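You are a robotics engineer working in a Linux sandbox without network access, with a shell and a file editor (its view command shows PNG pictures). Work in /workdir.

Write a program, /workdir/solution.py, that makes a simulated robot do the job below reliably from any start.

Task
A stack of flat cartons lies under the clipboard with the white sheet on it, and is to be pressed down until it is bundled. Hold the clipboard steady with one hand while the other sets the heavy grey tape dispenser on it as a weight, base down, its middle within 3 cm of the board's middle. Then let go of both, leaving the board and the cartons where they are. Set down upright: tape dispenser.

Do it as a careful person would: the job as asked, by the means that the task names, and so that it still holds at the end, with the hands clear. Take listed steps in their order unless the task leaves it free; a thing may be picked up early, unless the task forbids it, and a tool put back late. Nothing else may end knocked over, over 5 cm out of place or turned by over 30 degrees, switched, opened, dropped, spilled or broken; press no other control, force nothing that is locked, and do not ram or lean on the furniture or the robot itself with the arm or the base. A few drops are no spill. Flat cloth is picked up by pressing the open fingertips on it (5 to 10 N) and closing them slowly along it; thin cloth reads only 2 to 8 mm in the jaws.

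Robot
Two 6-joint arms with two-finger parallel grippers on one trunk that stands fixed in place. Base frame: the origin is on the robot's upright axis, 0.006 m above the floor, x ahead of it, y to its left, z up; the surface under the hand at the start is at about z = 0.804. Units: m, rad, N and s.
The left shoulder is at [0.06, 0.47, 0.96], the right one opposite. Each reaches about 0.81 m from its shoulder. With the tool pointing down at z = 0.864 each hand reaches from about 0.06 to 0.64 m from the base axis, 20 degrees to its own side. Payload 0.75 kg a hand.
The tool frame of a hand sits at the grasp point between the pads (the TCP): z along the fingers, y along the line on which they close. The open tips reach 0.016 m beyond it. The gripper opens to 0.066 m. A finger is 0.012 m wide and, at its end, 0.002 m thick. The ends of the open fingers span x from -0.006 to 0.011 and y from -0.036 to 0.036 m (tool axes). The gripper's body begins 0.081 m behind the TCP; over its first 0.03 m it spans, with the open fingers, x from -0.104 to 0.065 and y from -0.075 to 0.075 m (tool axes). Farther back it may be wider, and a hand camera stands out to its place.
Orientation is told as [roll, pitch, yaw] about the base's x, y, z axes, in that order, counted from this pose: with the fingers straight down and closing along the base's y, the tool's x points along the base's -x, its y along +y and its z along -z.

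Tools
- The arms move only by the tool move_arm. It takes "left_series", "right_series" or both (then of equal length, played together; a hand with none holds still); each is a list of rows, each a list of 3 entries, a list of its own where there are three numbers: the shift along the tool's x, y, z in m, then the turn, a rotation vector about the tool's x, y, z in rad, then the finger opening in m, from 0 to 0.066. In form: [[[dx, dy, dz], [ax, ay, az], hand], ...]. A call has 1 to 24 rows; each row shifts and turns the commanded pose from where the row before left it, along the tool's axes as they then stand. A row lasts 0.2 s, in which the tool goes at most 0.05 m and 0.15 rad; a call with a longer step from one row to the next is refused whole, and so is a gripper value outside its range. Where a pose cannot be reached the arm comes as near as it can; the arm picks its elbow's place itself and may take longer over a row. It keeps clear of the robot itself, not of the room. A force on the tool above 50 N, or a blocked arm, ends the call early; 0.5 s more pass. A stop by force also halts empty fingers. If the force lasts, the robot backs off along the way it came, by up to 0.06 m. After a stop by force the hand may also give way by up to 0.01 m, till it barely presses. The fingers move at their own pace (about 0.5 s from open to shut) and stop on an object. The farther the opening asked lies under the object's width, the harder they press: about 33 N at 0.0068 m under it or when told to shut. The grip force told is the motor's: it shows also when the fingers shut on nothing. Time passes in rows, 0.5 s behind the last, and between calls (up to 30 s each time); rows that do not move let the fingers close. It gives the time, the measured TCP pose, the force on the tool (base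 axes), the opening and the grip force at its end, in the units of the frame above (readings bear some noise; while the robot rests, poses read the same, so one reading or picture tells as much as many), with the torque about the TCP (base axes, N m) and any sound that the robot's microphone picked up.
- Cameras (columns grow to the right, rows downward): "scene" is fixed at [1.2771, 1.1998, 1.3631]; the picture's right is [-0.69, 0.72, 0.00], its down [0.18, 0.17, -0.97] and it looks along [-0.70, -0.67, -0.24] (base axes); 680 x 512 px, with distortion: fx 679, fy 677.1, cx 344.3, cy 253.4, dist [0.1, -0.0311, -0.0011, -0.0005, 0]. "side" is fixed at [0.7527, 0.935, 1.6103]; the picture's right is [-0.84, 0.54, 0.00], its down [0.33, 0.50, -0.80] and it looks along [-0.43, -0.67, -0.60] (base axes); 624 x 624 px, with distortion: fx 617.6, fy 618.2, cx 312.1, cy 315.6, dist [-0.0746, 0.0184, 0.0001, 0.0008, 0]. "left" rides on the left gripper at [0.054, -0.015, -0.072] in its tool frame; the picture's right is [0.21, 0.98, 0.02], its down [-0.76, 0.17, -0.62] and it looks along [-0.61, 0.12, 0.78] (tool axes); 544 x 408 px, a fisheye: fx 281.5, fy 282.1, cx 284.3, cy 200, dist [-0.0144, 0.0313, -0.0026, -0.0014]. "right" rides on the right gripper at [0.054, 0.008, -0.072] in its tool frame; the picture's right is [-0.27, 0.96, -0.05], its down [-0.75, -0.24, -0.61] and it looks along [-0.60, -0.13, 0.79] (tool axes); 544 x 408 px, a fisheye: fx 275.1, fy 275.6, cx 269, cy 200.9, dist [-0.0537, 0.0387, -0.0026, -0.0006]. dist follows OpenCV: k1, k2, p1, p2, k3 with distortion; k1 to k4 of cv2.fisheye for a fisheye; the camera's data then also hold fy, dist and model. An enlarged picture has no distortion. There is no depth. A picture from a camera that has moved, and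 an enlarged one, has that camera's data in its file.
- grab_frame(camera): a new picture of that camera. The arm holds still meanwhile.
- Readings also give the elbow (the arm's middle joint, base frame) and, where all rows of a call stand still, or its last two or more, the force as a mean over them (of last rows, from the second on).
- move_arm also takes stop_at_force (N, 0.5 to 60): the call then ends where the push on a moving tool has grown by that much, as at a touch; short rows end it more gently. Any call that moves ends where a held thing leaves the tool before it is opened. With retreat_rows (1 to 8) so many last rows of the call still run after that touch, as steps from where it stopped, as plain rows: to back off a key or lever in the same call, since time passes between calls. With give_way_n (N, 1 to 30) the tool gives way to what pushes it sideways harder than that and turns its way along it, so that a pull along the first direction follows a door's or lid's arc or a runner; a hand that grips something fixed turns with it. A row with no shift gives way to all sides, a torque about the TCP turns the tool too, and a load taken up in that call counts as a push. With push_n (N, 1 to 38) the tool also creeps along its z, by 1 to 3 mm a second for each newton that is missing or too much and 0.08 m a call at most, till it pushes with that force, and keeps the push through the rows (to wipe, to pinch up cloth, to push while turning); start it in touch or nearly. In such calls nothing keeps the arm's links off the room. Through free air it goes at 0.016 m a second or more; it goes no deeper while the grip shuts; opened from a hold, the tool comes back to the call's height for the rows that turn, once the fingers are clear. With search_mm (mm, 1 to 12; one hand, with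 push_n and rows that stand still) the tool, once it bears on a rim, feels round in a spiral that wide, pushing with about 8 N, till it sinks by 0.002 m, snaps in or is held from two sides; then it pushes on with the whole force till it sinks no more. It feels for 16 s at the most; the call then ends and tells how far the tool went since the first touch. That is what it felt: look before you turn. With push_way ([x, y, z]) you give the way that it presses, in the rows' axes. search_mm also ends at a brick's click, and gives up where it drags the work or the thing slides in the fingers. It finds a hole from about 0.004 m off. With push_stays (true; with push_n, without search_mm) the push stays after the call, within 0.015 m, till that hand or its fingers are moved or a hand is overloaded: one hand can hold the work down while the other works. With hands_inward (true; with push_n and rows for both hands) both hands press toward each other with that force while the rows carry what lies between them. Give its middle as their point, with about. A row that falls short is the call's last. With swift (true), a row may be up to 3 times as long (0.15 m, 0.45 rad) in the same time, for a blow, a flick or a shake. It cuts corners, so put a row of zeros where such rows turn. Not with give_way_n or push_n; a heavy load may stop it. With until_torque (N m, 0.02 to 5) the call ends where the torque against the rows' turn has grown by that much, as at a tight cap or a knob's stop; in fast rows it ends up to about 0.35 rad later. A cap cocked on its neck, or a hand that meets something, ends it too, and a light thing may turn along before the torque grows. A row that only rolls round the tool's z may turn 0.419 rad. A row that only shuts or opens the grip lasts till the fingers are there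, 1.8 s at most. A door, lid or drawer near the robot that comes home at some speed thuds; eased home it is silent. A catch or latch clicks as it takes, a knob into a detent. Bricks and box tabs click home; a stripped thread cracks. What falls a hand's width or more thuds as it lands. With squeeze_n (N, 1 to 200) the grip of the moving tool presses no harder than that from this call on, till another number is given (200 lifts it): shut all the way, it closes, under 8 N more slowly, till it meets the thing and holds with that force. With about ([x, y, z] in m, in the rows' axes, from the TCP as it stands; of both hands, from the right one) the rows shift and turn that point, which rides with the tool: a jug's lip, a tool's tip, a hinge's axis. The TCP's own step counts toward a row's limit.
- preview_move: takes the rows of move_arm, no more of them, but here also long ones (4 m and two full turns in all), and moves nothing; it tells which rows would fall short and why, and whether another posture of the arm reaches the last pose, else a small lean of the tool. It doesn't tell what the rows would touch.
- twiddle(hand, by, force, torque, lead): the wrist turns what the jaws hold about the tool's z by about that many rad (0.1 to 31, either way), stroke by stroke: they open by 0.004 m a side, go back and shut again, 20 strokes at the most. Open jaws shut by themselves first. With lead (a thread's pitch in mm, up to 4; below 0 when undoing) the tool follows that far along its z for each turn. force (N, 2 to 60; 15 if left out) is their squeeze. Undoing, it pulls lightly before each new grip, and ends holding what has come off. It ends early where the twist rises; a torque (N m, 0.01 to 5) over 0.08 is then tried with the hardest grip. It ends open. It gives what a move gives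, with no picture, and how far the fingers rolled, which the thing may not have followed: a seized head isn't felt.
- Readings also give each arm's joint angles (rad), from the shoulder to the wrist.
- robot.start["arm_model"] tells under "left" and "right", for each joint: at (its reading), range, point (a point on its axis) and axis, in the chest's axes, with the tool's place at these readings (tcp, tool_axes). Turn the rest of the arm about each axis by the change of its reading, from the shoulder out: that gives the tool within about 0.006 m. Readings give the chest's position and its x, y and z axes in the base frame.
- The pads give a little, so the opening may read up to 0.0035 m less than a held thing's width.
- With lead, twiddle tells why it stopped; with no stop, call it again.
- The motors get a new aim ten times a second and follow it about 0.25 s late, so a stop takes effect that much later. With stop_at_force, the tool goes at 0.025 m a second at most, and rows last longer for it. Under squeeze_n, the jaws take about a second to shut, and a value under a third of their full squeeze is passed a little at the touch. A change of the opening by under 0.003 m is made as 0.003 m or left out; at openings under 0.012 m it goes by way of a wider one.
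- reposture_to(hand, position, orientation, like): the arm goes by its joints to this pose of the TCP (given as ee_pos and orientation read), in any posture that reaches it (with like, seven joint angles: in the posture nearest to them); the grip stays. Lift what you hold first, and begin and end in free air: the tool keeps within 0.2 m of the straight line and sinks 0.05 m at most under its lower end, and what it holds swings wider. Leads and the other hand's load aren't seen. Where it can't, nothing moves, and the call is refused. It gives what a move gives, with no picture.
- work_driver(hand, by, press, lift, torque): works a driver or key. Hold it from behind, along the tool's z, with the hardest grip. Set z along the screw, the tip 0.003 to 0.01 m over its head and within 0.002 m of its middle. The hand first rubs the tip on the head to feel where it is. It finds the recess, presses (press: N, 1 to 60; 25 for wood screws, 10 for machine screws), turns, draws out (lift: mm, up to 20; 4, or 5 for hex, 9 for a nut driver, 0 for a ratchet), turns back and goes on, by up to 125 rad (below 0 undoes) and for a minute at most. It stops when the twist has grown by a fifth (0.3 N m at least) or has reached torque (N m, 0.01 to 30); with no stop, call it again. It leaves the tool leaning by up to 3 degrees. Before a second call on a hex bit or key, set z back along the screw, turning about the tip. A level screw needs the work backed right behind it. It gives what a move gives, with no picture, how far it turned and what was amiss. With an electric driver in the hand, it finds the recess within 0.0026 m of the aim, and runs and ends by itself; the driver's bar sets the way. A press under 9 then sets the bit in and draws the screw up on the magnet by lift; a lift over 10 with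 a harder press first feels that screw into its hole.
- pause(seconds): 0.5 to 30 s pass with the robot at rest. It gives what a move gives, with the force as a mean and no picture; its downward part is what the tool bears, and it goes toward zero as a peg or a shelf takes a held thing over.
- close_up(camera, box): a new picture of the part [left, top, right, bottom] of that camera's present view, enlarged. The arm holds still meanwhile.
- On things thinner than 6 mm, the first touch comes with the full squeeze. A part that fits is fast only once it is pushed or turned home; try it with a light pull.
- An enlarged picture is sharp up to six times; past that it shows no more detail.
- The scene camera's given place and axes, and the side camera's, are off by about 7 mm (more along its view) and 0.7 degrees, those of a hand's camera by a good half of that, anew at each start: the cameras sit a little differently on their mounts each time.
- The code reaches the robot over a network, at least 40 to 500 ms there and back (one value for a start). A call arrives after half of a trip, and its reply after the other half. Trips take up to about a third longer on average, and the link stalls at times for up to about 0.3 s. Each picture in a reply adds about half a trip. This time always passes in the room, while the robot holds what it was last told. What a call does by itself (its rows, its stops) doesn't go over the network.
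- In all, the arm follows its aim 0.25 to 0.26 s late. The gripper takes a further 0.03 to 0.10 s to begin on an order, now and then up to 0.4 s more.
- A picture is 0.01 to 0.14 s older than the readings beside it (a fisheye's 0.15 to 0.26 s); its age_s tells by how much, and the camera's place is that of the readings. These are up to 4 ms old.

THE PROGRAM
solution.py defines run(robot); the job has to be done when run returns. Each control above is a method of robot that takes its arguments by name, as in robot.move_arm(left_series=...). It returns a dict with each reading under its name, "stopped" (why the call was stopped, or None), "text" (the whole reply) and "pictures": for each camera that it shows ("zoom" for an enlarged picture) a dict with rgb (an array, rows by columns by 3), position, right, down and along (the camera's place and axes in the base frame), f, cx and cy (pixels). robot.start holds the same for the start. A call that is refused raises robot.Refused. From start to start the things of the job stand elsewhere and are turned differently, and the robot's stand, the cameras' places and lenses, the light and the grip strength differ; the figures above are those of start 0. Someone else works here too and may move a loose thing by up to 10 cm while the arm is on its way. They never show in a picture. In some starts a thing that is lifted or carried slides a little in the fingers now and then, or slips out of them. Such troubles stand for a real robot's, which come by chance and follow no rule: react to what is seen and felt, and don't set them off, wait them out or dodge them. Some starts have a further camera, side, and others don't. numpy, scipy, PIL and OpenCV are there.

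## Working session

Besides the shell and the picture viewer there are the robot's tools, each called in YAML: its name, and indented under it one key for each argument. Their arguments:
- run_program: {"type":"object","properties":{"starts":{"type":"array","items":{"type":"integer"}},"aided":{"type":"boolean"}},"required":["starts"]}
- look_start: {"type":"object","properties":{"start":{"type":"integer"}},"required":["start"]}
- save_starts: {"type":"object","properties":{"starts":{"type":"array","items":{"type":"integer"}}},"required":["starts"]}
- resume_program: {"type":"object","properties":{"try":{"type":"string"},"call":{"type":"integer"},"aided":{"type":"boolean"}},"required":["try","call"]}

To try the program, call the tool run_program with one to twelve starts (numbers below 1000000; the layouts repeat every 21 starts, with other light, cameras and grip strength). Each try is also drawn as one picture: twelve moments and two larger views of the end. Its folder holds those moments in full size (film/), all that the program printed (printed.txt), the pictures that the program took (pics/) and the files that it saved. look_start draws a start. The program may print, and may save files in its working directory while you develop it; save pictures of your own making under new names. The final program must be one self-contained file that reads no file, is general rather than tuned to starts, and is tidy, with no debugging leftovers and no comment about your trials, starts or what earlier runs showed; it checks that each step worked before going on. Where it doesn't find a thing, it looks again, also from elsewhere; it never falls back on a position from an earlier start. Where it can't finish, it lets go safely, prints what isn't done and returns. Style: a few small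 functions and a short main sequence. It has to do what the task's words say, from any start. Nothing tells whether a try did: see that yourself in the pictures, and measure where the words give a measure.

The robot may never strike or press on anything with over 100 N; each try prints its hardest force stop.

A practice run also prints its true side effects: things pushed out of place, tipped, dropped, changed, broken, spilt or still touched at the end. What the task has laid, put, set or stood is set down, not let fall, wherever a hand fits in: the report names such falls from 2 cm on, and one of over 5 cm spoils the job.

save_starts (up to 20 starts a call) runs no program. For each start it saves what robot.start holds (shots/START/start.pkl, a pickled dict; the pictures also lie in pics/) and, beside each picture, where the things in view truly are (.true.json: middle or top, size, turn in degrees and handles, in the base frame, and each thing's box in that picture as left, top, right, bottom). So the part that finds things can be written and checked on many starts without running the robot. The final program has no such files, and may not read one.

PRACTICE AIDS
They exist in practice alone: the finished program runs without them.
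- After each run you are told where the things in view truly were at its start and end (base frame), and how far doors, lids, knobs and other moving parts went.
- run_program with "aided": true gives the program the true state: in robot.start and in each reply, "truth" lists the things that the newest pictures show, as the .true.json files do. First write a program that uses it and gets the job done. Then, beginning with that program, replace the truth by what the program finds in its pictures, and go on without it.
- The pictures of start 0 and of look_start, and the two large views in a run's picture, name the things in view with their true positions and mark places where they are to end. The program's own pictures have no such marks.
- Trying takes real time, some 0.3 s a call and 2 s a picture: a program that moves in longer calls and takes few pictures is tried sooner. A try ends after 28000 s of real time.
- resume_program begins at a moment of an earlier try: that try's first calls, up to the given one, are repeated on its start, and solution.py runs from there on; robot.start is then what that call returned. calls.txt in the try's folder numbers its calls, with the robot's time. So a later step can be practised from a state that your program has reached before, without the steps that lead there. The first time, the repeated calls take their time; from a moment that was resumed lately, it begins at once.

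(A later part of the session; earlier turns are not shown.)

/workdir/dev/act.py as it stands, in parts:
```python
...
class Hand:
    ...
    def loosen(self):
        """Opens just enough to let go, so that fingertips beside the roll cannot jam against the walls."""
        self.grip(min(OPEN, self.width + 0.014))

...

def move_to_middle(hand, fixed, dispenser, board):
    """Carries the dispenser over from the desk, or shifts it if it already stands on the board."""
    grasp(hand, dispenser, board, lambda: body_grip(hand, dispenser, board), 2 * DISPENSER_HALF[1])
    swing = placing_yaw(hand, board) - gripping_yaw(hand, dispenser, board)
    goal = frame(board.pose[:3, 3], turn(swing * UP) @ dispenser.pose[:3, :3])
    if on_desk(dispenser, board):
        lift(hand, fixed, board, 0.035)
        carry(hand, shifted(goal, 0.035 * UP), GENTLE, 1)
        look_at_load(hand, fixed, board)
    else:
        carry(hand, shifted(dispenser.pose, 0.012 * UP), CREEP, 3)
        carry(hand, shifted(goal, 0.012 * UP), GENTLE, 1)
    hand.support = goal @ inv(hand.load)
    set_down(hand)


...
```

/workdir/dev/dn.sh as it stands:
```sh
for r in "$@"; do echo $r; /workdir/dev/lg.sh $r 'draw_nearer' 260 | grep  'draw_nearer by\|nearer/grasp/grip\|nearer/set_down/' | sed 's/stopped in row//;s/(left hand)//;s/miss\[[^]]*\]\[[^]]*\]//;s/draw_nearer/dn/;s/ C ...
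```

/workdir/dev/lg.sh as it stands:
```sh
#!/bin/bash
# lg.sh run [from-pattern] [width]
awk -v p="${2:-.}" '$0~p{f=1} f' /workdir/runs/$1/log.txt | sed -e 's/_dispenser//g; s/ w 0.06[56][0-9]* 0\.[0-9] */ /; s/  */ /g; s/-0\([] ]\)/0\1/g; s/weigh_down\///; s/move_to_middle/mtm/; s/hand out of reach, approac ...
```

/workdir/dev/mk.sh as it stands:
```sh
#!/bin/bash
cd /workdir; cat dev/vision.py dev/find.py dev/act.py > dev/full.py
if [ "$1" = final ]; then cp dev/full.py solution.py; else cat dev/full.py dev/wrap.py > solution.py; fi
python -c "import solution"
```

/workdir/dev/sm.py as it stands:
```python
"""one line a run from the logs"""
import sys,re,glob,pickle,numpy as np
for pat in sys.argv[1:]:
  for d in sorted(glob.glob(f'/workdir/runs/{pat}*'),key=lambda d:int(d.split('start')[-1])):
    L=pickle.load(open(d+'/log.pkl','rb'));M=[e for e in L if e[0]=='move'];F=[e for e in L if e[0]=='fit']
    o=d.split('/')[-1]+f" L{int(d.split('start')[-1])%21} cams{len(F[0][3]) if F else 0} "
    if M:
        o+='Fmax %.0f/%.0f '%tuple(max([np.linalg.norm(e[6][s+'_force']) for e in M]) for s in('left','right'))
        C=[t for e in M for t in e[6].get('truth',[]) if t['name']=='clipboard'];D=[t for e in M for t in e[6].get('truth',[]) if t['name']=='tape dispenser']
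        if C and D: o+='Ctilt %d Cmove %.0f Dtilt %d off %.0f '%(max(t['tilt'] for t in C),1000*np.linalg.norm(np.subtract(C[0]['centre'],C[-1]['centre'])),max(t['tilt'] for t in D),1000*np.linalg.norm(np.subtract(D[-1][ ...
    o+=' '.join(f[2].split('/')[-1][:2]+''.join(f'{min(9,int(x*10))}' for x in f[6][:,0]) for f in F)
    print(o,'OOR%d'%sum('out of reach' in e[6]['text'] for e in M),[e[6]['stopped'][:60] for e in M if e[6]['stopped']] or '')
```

run_program:
  starts: [57,58,61,15]
  aided: true

```text
start 57: the program ran to its end; ended at 206 s after 94 calls; force stops 0; side effects: none; picture: runs/031_start57/film.png
truly, at the start (base frame, m): tape dispenser middle [0.551, 0.149, 0.753], turned -106.0 degrees; clipboard middle [0.525, -0.114, 0.814], turned 174.0 degrees; stereo power button middle [0.583, 0.836, 0.805], slid to -0.0 (shut 0.0, open 0.002); stereo source button middle [0.613, 0.833, 0.805], slid to -0.0 (shut 0.0, open 0.002); stereo tuning knob middle [0.603, 0.889, 0.815], turned to 0.0 degrees (shut 0.0, open 270.0); puzzle box middle [0.525, -0.114, 0.752], turned 174.0 degrees; left mouse button middle [0.51, -0.356, 0.738], slid to -0.0 (shut 0.0, open 0.001); computer mouse middle [0.488, -0.37, 0.735], turned -90.0 degrees; mouse wheel middle [0.514, -0.37, 0.74], turned to 0.0 degrees (shut 0.0, open 360.0); right mouse button middle [0.511, -0.384, 0.739], slid to -0.0 (shut 0.0, open 0.001); stereo disc lid middle [0.711, 0.835, 0.806], turned to -0.0 degrees (shut 0.0, open 100.0); music disc middle [0.711, 0.843, 0.796], turned -156.0 degrees; stereo middle [0.714, 0.85, 0.871], turned -6.0 degrees; second binder clip lever middle [0.443, -0.49, 0.741], turned to -0.0 degrees (shut 0.0, open 38.0);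 binder clip middle [0.443, -0.484, 0.731], turned 0.0 degrees; first binder clip lever middle [0.482, -0.492, 0.741], turned to -0.0 degrees (shut 0.0, open 38.0)
truly, at the end (base frame, m): tape dispenser middle [0.526, -0.113, 0.844], turned -51.0 degrees; clipboard middle [0.526, -0.114, 0.814], turned 174.0 degrees; computer mouse middle [0.488, -0.37, 0.735], turned -90.0 degrees; left mouse button middle [0.51, -0.356, 0.738], slid to -0.0 (shut 0.0, open 0.001); mouse wheel middle [0.514, -0.37, 0.74], turned to 0.0 degrees (shut 0.0, open 360.0); right mouse button middle [0.511, -0.384, 0.739], slid to -0.0 (shut 0.0, open 0.001); puzzle box middle [0.525, -0.114, 0.752], turned 174.0 degrees; second binder clip lever middle [0.443, -0.49, 0.741], turned to -0.0 degrees (shut 0.0, open 38.0); binder clip middle [0.443, -0.484, 0.731], turned 0.0 degrees; black dish middle [0.462, -0.491, 0.739], turned 174.0 degrees; first binder clip lever middle [0.482, -0.492, 0.741], turned to -0.0 degrees (shut 0.0, open 38.0); binder clip middle [0.483, -0.498, 0.731], turned -178.0 degrees; keyboard esc key middle [0.204, -0.414, 0.655], slid to -0.0 (shut 0.0, open 0.003); keyboard tick key middle [0.181, -0.411, 0.654], slid to -0.0 (shut 0.0, open 0.003); keyboard f one key middle [0.199, -0.451, 0.655], slid to -0.0 (shut 0.0, open 0.003); keyboard one key middle [0.178, -0.429, 0.654], slid to -0.0 (shut 0.0, open 0.003)
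truly, parts that move: stereo power button slides from 0 (shut) to 2 (open) mm: -0 at the start, -0 to -0 on the way, -0 at the end; stereo source button slides from 0 (shut) to 2 (open) mm: -0 at the start, -0 to -0 on the way, -0 at the end; stereo tuning knob turns from 0 (shut) to 270 (open) degrees: 0 at the start, 0 to 0 on the way, 0 at the end; left mouse button slides from 0 (shut) to 1 (open) mm: -0 at the start, -0 to -0 on the way, -0 at the end; mouse wheel turns from 0 (shut) to 360 (open) degrees: 0 at the start, 0 to 0 on the way, 0 at the end; right mouse button slides from 0 (shut) to 1 (open) mm: -0 at the start, -0 to -0 on the way, -0 at the end; stereo disc lid turns from 0 (shut) to 100 (open) degrees: -0 at the start, -0 to -0 on the way, -0 at the end; second binder clip lever turns from 0 (shut) to 38 (open) degrees: -0 at the start, -0 to -0 on the way, -0 at the end
Done: the dispenser stands 1 mm from the board's middle.

start 58: the program ran to its end; ended at 373 s after 163 calls; force stops 0; side effects: none; picture: runs/031_start58/film.png
truly, at the start (base frame, m): tape dispenser middle [0.662, 0.179, 0.825], turned -91.0 degrees; clipboard middle [0.546, -0.051, 0.891], turned 175.0 degrees; computer mouse middle [0.455, -0.316, 0.806], turned -111.0 degrees; puzzle box middle [0.546, -0.051, 0.824], turned 175.0 degrees; left mouse button middle [0.483, -0.31, 0.81], slid to -0.0 (shut 0.0, open 0.001); mouse wheel middle [0.481, -0.326, 0.811], turned to 0.0 degrees (shut 0.0, open 360.0); right mouse button middle [0.473, -0.338, 0.81], slid to -0.0 (shut 0.0, open 0.001); coiled handset cord middle [0.556, 0.55, 0.802]; blue screen cloth middle [0.435, 0.415, 0.791], its own corners [[0.524, 0.491, 0.792],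 [0.364, 0.503, 0.791], [0.351, 0.344, 0.791], [0.509, 0.332, 0.791]], 100% lying open; keyboard esc key middle [0.204, -0.381, 0.72], slid to -0.0 (shut 0.0, open 0.004); black dish middle [0.484, -0.46, 0.81], turned 175.0 degrees; keyboard tick key middle [0.178, -0.378, 0.718], slid to -0.0 (shut 0.0, open 0.004)
truly, at the end (base frame, m): tape dispenser middle [0.549, -0.052, 0.923], turned -46.0 degrees; clipboard middle [0.546, -0.051, 0.891], turned 175.0 degrees; computer mouse middle [0.455, -0.316, 0.806], turned -111.0 degrees; left mouse button middle [0.483, -0.31, 0.81], slid to -0.0 (shut 0.0, open 0.001); mouse wheel middle [0.481, -0.326, 0.811], turned to 0.0 degrees (shut 0.0, open 360.0); right mouse button middle [0.473, -0.338, 0.81], slid to -0.0 (shut 0.0, open 0.001); puzzle box middle [0.546, -0.051, 0.824], turned 175.0 degrees; second binder clip lever middle [0.463, -0.459, 0.812], turned to -0.0 degrees (shut 0.0, open 38.0); binder clip middle [0.463, -0.453, 0.802], turned 1.0 degrees; black dish middle [0.484, -0.46, 0.81], turned 175.0 degrees; first binder clip lever middle [0.506, -0.461, 0.812], turned to -0.0 degrees (shut 0.0, open 38.0); binder clip middle [0.506, -0.467, 0.802], turned -177.0 degrees; keyboard esc key middle [0.204, -0.381, 0.72], slid to -0.0 (shut 0.0, open 0.004); keyboard tick key middle [0.178, -0.378, 0.718], slid to -0.0 (shut 0.0, open 0.004); keyboard f one key middle [0.199, -0.42, 0.72], slid to -0.0 (shut 0.0, open 0.004); keyboard one key middle [0.176, -0.397, 0.718], slid to -0.0 (shut 0.0, open 0.004)
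truly, parts that move: left mouse button slides from 0 (shut) to 1 (open) mm: -0 at the start, -0 to -0 on the way, -0 at the end; mouse wheel turns from 0 (shut) to 360 (open) degrees: 0 at the start, 0 to 0 on the way, 0 at the end; right mouse button slides from 0 (shut) to 1 (open) mm: -0 at the start, -0 to -0 on the way, -0 at the end; keyboard esc key slides from 0 (shut) to 4 (open) mm: -0 at the start, -0 to -0 on the way, -0 at the end; keyboard tick key slides from 0 (shut) to 4 (open) mm: -0 at the start, -0 to -0 on the way, -0 at the end; keyboard f one key slides from 0 (shut) to 4 (open) mm: -0 at the start, -0 to -0 on the way, -0 at the end; keyboard one key slides from 0 (shut) to 4 (open) mm: -0 at the start, -0 to -0 on the way, -0 at the end; second binder clip lever turns from 0 (shut) to 38 (open) degrees: -0 at the start, -0 to -0 on the way, -0 at the end
Starting over: stopped in row 17 (left hand): the held thing left the tool; the commanded pose is now the measured one
Starting over: the dispenser hangs too low
Done: the dispenser stands 2 mm from the board's middle.

start 61: the program ran to its end; ended at 234 s after 97 calls; force stops 0; side effects: none; picture: runs/031_start61/film.png
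truly, at the start (base frame, m): tape dispenser middle [0.596, 0.143, 0.754], turned -107.0 degrees; clipboard middle [0.522, -0.073, 0.814], turned 177.0 degrees; stereo power button middle [0.54, 0.865, 0.805], slid to -0.0 (shut 0.0, open 0.002); stereo source button middle [0.571, 0.863, 0.805], slid to -0.0 (shut 0.0, open 0.002); stereo tuning knob middle [0.559, 0.918, 0.815], turned to 0.0 degrees (shut 0.0, open 270.0); puzzle box middle [0.522, -0.073, 0.753], turned 177.0 degrees; coiled handset cord middle [0.516, 0.476, 0.733]; stereo disc lid middle [0.667, 0.869, 0.806], turned to -0.0 degrees (shut 0.0, open 100.0); music disc middle [0.667, 0.877, 0.796], turned -153.0 degrees; computer mouse middle [0.525, -0.327, 0.737], turned -121.0 degrees; stereo middle [0.669, 0.884, 0.871], turned -3.0 degrees; left mouse button middle [0.551, -0.326, 0.74], slid to -0.0 (shut 0.0, open 0.001); mouse wheel middle [0.546, -0.34, 0.741], turned to 0.0 degrees (shut 0.0, open 360.0); right mouse button middle [0.537, -0.35, 0.74], slid to -0.0 (shut 0.0, open 0.001); blue screen cloth middle [0.409, 0.35, 0.723], its own corners [[0.488, 0.421, 0.723], [0.342, 0.428, 0.722], [0.334, 0.283, 0.722], [0.479, 0.276, 0.722]], 100% lying open
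truly, at the end (base frame, m): tape dispenser middle [0.525, -0.072, 0.843], turned -52.0 degrees; clipboard middle [0.523, -0.072, 0.814], turned 177.0 degrees; computer mouse middle [0.525, -0.327, 0.737], turned -121.0 degrees; right mouse button middle [0.537, -0.35, 0.74], slid to -0.0 (shut 0.0, open 0.001); left mouse button middle [0.551, -0.326, 0.74], slid to -0.0 (shut 0.0, open 0.001); mouse wheel middle [0.546, -0.34, 0.741], turned to 0.0 degrees (shut 0.0, open 360.0); puzzle box middle [0.522, -0.073, 0.753], turned 177.0 degrees; second binder clip lever middle [0.457, -0.446, 0.742], turned to -0.0 degrees (shut 0.0, open 38.0); binder clip middle [0.456, -0.441, 0.732], turned 3.0 degrees; black dish middle [0.476, -0.447, 0.74], turned 177.0 degrees; first binder clip lever middle [0.495, -0.447, 0.742], turned to -0.0 degrees (shut 0.0, open 38.0); binder clip middle [0.496, -0.453, 0.732], turned -175.0 degrees; red jar lid middle [0.652, -0.363, 0.813], turned 79.0 degrees; white jar middle [0.652, -0.363, 0.77], turned 79.0 degrees; keyboard esc key middle [0.218, -0.382, 0.658], slid to -0.0 (shut 0.0, open 0.003); keyboard tick key middle [0.195, -0.379, 0.656], slid to -0.0 (shut 0.0, open 0.003)
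truly, parts that move: stereo power button slides from 0 (shut) to 2 (open) mm: -0 at the start, -0 to -0 on the way, -0 at the end; stereo source button slides from 0 (shut) to 2 (open) mm: -0 at the start, -0 to -0 on the way, -0 at the end; stereo tuning knob turns from 0 (shut) to 270 (open) degrees: 0 at the start, 0 to 0 on the way, 0 at the end; stereo disc lid turns from 0 (shut) to 100 (open) degrees: -0 at the start, -0 to -0 on the way, -0 at the end; left mouse button slides from 0 (shut) to 1 (open) mm: -0 at the start, -0 to -0 on the way, -0 at the end; mouse wheel turns from 0 (shut) to 360 (open) degrees: 0 at the start, 0 to 0 on the way, 0 at the end; right mouse button slides from 0 (shut) to 1 (open) mm: -0 at the start, -0 to -0 on the way, -0 at the end; second binder clip lever turns from 0 (shut) to 38 (open) degrees: -0 at the start, -0 to -0 on the way, -0 at the end
Done: the dispenser stands 4 mm from the board's middle.

start 15: the program ran to its end; ended at 162 s after 66 calls; force stops 0; side effects: none; picture: runs/031_start15/film.png
truly, at the start (base frame, m): tape dispenser middle [0.551, 0.149, 0.753], turned -106.0 degrees; clipboard middle [0.525, -0.114, 0.814], turned 174.0 degrees; puzzle box middle [0.525, -0.114, 0.752], turned 174.0 degrees; left mouse button middle [0.51, -0.356, 0.738], slid to -0.0 (shut 0.0, open 0.001); computer mouse middle [0.488, -0.37, 0.735], turned -90.0 degrees; mouse wheel middle [0.514, -0.37, 0.74], turned to 0.0 degrees (shut 0.0, open 360.0); right mouse button middle [0.511, -0.384, 0.739], slid to -0.0 (shut 0.0, open 0.001); blue screen cloth middle [0.428, 0.319, 0.722], its own corners [[0.511, 0.388, 0.722], [0.363, 0.401, 0.721], [0.35, 0.255, 0.721], [0.496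, 0.241, 0.721]], 100% lying open; second binder clip lever middle [0.443, -0.49, 0.741], turned to -0.0 degrees (shut 0.0, open 38.0); binder clip middle [0.443, -0.484, 0.731], turned 0.0 degrees; black dish middle [0.462, -0.491, 0.739], turned 174.0 degrees; first binder clip lever middle [0.482, -0.492, 0.741], turned to -0.0 degrees (shut 0.0, open 38.0); binder clip middle [0.483, -0.498, 0.731], turned -178.0 degrees
truly, at the end (base frame, m): tape dispenser middle [0.525, -0.114, 0.844], turned -52.0 degrees; clipboard middle [0.526, -0.114, 0.814], turned 174.0 degrees; computer mouse middle [0.488, -0.37, 0.735], turned -90.0 degrees; left mouse button middle [0.51, -0.356, 0.738], slid to -0.0 (shut 0.0, open 0.001); mouse wheel middle [0.514, -0.37, 0.74], turned to 0.0 degrees (shut 0.0, open 360.0); right mouse button middle [0.511, -0.384, 0.739], slid to -0.0 (shut 0.0, open 0.001); puzzle box middle [0.525, -0.114, 0.752], turned 174.0 degrees; binder clip middle [0.443, -0.484, 0.731], turned 0.0 degrees; black dish middle [0.462, -0.491, 0.739], turned 174.0 degrees; first binder clip lever middle [0.482, -0.492, 0.741], turned to -0.0 degrees (shut 0.0, open 38.0); binder clip middle [0.483, -0.498, 0.731], turned -178.0 degrees; keyboard esc key middle [0.204, -0.414, 0.655], slid to -0.0 (shut 0.0, open 0.003); keyboard tick key middle [0.18, -0.411, 0.654], slid to -0.0 (shut 0.0, open 0.003); keyboard f one key middle [0.199, -0.451, 0.655], slid to -0.0 (shut 0.0, open 0.003); keyboard one key middle [0.178, -0.429, 0.654], slid to -0.0 (shut 0.0, open 0.003); keyboard tab key middle [0.162, -0.413, 0.652], slid to -0.0 (shut 0.0, open 0.003)
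truly, parts that move: left mouse button slides from 0 (shut) to 1 (open) mm: -0 at the start, -0 to -0 on the way, -0 at the end; mouse wheel turns from 0 (shut) to 360 (open) degrees: 0 at the start, 0 to 0 on the way, 0 at the end; right mouse button slides from 0 (shut) to 1 (open) mm: -0 at the start, -0 to -0 on the way, -0 at the end; second binder clip lever turns from 0 (shut) to 38 (open) degrees: -0 at the start, -0 to -0 on the way, -0 at the end; first binder clip lever turns from 0 (shut) to 38 (open) degrees: -0 at the start, -0 to -0 on the way, -0 at the end; keyboard esc key slides from 0 (shut) to 3 (open) mm: -0 at the start, -0 to -0 on the way, -0 at the end; keyboard tick key slides from 0 (shut) to 3 (open) mm: -0 at the start, -0 to -0 on the way, -0 at the end; keyboard f one key slides from 0 (shut) to 3 (open) mm: -0 at the start, -0 to -0 on the way, -0 at the end
Done: the dispenser stands 1 mm from the board's middle.
```

```bash
cd /workdir && python dev/sm.py 031 | cut -c1-200; for r in 031_start57 031_start58 031_start61; do echo $r; grep -B1 'draw_nearer/grasp/grip' runs/$r/log.txt | sed 's/weigh_down\///;s/draw_nearer\/grasp/g/;s/ C\[.*//' | cut -c1-190; done; dev/dn.sh 031_start57 031_start58 031_start61 | cut -c1-200
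```

```text
031_start15 L15 cams4 Fmax 33/19 Ctilt 2 Cmove 1 Dtilt 9 off 1 su9999 pi999 pi9 lo8 gr8 gr8 lo78 lo77 lo7 7 OOR0 
031_start57 L15 cams4 Fmax 36/19 Ctilt 2 Cmove 1 Dtilt 9 off 1 su0999 pi999 pi9 lo8 gr8 gr8 lo9 gr8 gr8 lo88 lo87 lo7 7 OOR0 
031_start58 L16 cams4 Fmax 37/19 Ctilt 1 Cmove 0 Dtilt 5 off 3 su0999 pi999 pi9 lo7 gr9 gr8 lo8 gr9 gr8 lo9 gr8 gr8 lo88 lo9 gr9 gr9 lo88 lo79 lo7 7 OOR0 ['stopped in row 17 (left hand): the held thin
031_start61 L19 cams4 Fmax 32/17 Ctilt 0 Cmove 1 Dtilt 3 off 2 su0999 pi999 pi9 lo8 gr9 gr9 lo9 gr9 gr8 lo88 lo78 lo7 7 OOR0 
031_start57
30 73s l g by [5 -3 -12] at [549.5 230.4 771.4] miss[-1.0 -0.7 -0.4][-0.0 0.2 -0.2] lag [-3 6 -4] F [-12 5 4] w 0.0459 0.1   
31 74s l g/grip by [0 0 0] at [550.6 231.4 770.9]  lag [-2 7 -4] F [-17 8 3] w 0.0167 33.2    T[551 148 753] y-106.0 t0
031_start58
29 77s l g by [5 0 -11] at [641.5 261.4 857.0] miss[-0.1 -1.3 0.5][-0.1 0.0 0.1] lag [-2 4 -6] F [-24 11 1] w 0.0459 0.1   
30 78s l g/grip by [0 0 0] at [643.3 263.3 856.7]  lag [-0 5 -6] F [-12 6 3] w 0.018 33.7    T[662 178 825] y-92.0 t0
--
54 136s l g by [5 -1 -12] at [629.0 267.2 857.3] miss[0.1 -1.4 0.8][-0.3 0.0 -0.0] lag [-2 -1 6] F [-22 9 2] w 0.0459 0.0   
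55 138s l g/grip by [0 0 0] at [631.7 269.0 857.6]  lag [1 1 7] F [-6 2 3] w 0.0183 33.0    T[648 181 825] y-95.0 t0
031_start61
30 79s l g by [4 -2 -12] at [598.1 199.8 771.2] miss[0.2 1.3 -0.5][0.1 -0.2 0.3] lag [-3 6 -5] F [-19 8 6] w 0.0459 0.0   
31 80s l g/grip by [0 0 0] at [598.8 199.2 771.2]  lag [-2 5 -5] F [-19 8 4] w 0.0163 32.0    T[596 143 754] y-108.0 t0
031_start57
31 74s l dn/grasp/grip by [0 0 0] at [550.6 231.4 770.9] lag [-2 7 -4] F [-17 8 3] w 0.0167 33.2 T[551 148 753] y-106.0 t0
32 77s l dn by [0 0 40] at [542.6 235.3 779.8]  lag [-10 11 -36] F [2 0 -15] w 0.0164 33.4 T[539 154 758] y-108.0 t5
34 84s l dn by [-33 2 -9] at [515.6 236.6 782.5]  lag [-4 11 -24] F [19 -9 -4] w 0.0158 33.4 T[526 152 753] y-99.0 t0
39 91s l n/dn/set_down/loosen/grip by [0 0 0] at [510.6 236.5 778.7] lag [-1 5 0] F [-14 6 8] w 0.0298 0.6 
031_start58
30 78s l dn/grasp/grip by [0 0 0] at [643.3 263.3 856.7] lag [0 5 -6] F [-12 6 3] w 0.018 33.7 T[662 178 825] y-92.0 t0
31 82s l dn by [0 0 40] at [639.3 265.8 867.2]  lag [-4 8 -36] F [-10 4 -12] w 0.0174 33.4 T[652 181 831] y-95.0 t5
32 86s l dn by [-108 19 -11] at [626.6 265.2 875.0]  lag [0 0 0] F [0 0 0] w 0.0 26.1  17 : the held thing left the tool;  T[648 181 825] y-94.0 t0
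55 138s l dn/grasp/grip by [0 0 0] at [631.7 269.0 857.6] lag [1 1 7] F [-6 2 3] w 0.0183 33.0 T[648 181 825] y-95.0 t0
56 141s l dn by [0 0 40] at [625.6 271.8 865.4]  lag [-6 3 -26] F [-8 4 -11] w 0.018 32.9 T[639 183 830] y-97.0 t4
59 156s l dn by [-99 17 -8] at [528.4 283.8 864.9]  lag [-4 -1 -18] F [12 -7 -10] w 0.017 33.0 T[581 214 829] y-62.0 t3
64 163s l n/dn/set_down/loosen/grip by [0 0 0] at [532.9 282.4 860.4] lag [1 -3 5] F [1 -3 5] w 0.0307 0.1 T[586 213 825] y-63.0 t0
031_start61
31 80s l dn/grasp/grip by [0 0 0] at [598.8 199.2 771.2] lag [-2 5 -5] F [-19 8 4] w 0.0163 32.0 T[596 143 754] y-108.0 t0
32 84s l dn by [0 0 40] at [591.1 204.1 774.7]  lag [-10 10 -42] F [10 -5 -15] w 0.0156 32.2 T[583 149 756] y-112.0 t2
35 99s l dn by [-91 18 -4] at [503.7 222.4 780.2]  lag [-6 10 -33] F [17 -12 -15] w 0.0156 31.9 T[535 172 757] y-75.0 t2
42 109s l n/dn/set_down/loosen/grip by [0 0 0] at [511.3 215.9 770.2] lag [1 3 -1] F [-1 -1 5] w 0.0296 0.0 
```

```bash
cd /workdir && awk '$1>=80 && $1<=112 || /FIT (8[0-9]|9[0-9]|10[0-9]) /' runs/031_start58/log.txt | grep -v '^ *FIT [0-7][0-9] \|^ *FIT [0-9] ' | sed 's/weigh_down\///;s/move_to_middle/mtm/;s/ C\[.*//;s/miss\(\[[^]]*\]\)\[[^]]*\]/miss\1/' | awk '/FIT/{print substr($0,1,200);next}{print}' | cut -c1-200 | head -24
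```

```text
80 200s l mtm/grasp by [3 -0 -9] at [569.5 237.4 837.6] miss[0.7 -0.5 0.8] lag [-0 -1 7] F [-8 3 6] w 0.066 0.0   
81 202s l mtm/grasp by [-1 1 -13] at [569.0 237.7 823.1] miss[0.2 -0.2 -1.7] lag [0 -1 5] F [-18 4 5] w 0.066 0.1   
82 203s l igh_down/mtm/grasp/grip by [0 0 0] at [568.7 237.2 823.1]  lag [-0 -2 5] F [-7 3 4] w 0.0605 33.5    T[587 213 825] y-63.0 t0
83 205s l igh_down/mtm/lift/carry by [0 5 3] at [568.7 237.3 823.1] miss[-0.4 -4.4 -3.0] lag [-1 -6 2] F [-4 -4 -0] w 0.0605 32.8   
84 206s l igh_down/mtm/lift/carry by [0 4 3] at [567.6 238.8 823.3] miss[-1.5 -2.9 -2.8] lag [-2 -9 -1] F [1 -7 -2] w 0.0605 33.4    T[586 214 825] y-63.0 t0
86 215s l igh_down/mtm/lift/carry by [2 3 135] at [565.0 251.8 927.4] miss[-4.1 10.1 -30.9] lag [-6 1 -32] F [1 -1 -16] w 0.0605 33.5    T[579 230 900] y-63.0 t2
87 218s l igh_down/mtm/lift/carry by [4 -10 31] at [570.6 243.1 958.1] miss[1.5 1.4 -0.2] lag [-5 2 -32] F [8 -1 -14] w 0.0605 33.5    T[586 221 931] y-63.0 t2
   FIT 89 n/mtm/lift/look_at_load [0.83 0.87 0.97 1.00] views [6.3 -0.1 -8.0][-0.0 0.8 -0.0] [12.1 -1.5 0.7][-0.0 0.4 -0.1] things [578.2 235.6 901.3]y-64.0 t1.6 s1.044 [536.2 -35.6 897.8]y-95.7 t0.0 
90 224s l set_down by [-3 -4 -7] at [571.5 238.3 960.2]  lag [-1 2 -23] F [21 -5 -7] w 0.0605 33.0    T[587 216 933] y-64.0 t3
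91 226s l set_down by [-4 1 -7] at [567.5 239.0 954.7]  lag [-1 2 -21] F [14 -3 -9] w 0.0605 33.1    T[583 217 927] y-64.0 t2
92 227s l set_down by [0 -0 -7] at [567.1 238.5 955.0]  lag [-2 2 -14] F [14 -2 -5] w 0.0605 32.8    T[583 217 928] y-64.0 t2
93 228s l set_down by [0 0 -7] at [567.5 238.5 954.5]  lag [-2 1 -8] F [8 -1 -3] w 0.0605 33.2    T[583 217 927] y-64.0 t3
94 230s l set_down by [0 0 -7] at [567.6 239.3 953.5]  lag [-2 2 -2] F [5 0 -0] w 0.0605 32.9    T[583 217 926] y-64.0 t2
95 231s l set_down by [0 -0 -7] at [567.0 238.7 947.1]  lag [-2 2 -1] F [-6 2 -2] w 0.0605 32.9    T[582 217 920] y-64.0 t2
96 233s l set_down by [1 0 -7] at [566.9 237.9 939.7]  lag [-3 1 -1] F [-2 1 -0] w 0.0605 32.7    T[582 216 912] y-64.0 t2
97 234s l set_down by [1 1 -7] at [568.8 238.1 935.1]  lag [-2 0 1] F [5 -1 2] w 0.0605 33.4    T[584 216 908] y-64.0 t2
98 235s l set_down by [-1 1 -7] at [568.2 238.8 928.1]  lag [-1 0 1] F [4 -0 1] w 0.0605 33.0    T[584 217 901] y-64.0 t2
99 237s l set_down by [-1 0 -7] at [567.0 239.4 918.9]  lag [-2 1 -1] F [-7 2 -2] w 0.0605 32.8    T[582 217 892] y-64.0 t2
100 238s l set_down by [1 -1 -7] at [568.4 238.3 914.2]  lag [-1 0 1] F [4 -0 1] w 0.0605 32.8    T[584 216 887] y-64.0 t3
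101 240s l set_down by [-1 1 -7] at [567.2 238.6 907.0]  lag [-1 0 1] F [4 -1 1] w 0.0605 33.3    T[583 217 880] y-64.0 t2
102 241s l set_down by [0 0 -7] at [567.1 238.4 900.4]  lag [-2 -0 1] F [5 0 1] w 0.0605 32.9    T[583 216 873] y-64.0 t2
103 242s l set_down by [0 0 -7] at [568.1 238.3 893.0]  lag [-1 -1 1] F [3 -1 0] w 0.0605 33.0    T[584 216 866] y-64.0 t2
104 244s l set_down by [-1 1 -7] at [568.8 240.3 886.5]  lag [-0 1 1] F [4 0 0] w 0.0605 32.7    T[585 218 859] y-63.0 t2
105 245s l set_down by [-1 -1 -7] at [566.5 238.8 878.6]  lag [-1 1 1] F [-2 -0 -1] w 0.0605 33.0    T[583 217 851] y-64.0 t2
```

```bash
cd /workdir && sed -i 's/so that fingertips beside the roll cannot jam against the walls\./so that a finger between the cutter and the roll cannot jam./' dev/act.py && dev/mk.sh final && cp solution.py dev/final_v2.py && diff dev/final_v1.py solution.py; grep -c 'pickle\|truth\|open(' solution.py
```

```text
512c512
<         """Opens just enough to let go, so that fingertips beside the roll cannot jam against the walls."""
---
>         """Opens just enough to let go, so that a finger between the cutter and the roll cannot jam."""
652c652
<     """On the cutter's post from the near side, as steep as still reaches, since a straight wrist loses its way."""
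---
>     """On the cutter's post with the fingers' edge beside the tape, and steep, since a straight wrist loses its way."""
654,655c654,655
<     tips, yaw = apply(dispenser.pose, (-0.064, 0.009 * side, 0.04)), yaw_of(dispenser.pose[:3, :2] @ (0.14, -side))
<     grips = [tool_pose(tips, yaw, tilt) @ frame((-0.004, 0, -0.016)) for tilt in np.radians(range(22, 56))]
---
>     edge, yaw = apply(dispenser.pose, (-0.064, 0.011 * side, 0.059)), yaw_of(dispenser.pose[:3, :2] @ (0.14, -side))
>     grips = [tool_pose(edge, yaw, tilt) @ frame((0.007, 0, 0)) for tilt in np.radians(range(22, 56))]
736c736
<     grasp(hand, dispenser, board, lambda: cutter_grip(hand, dispenser), 0.017, slant)
---
>     grasp(hand, dispenser, board, lambda: cutter_grip(hand, dispenser), 0.018, slant)
0
```

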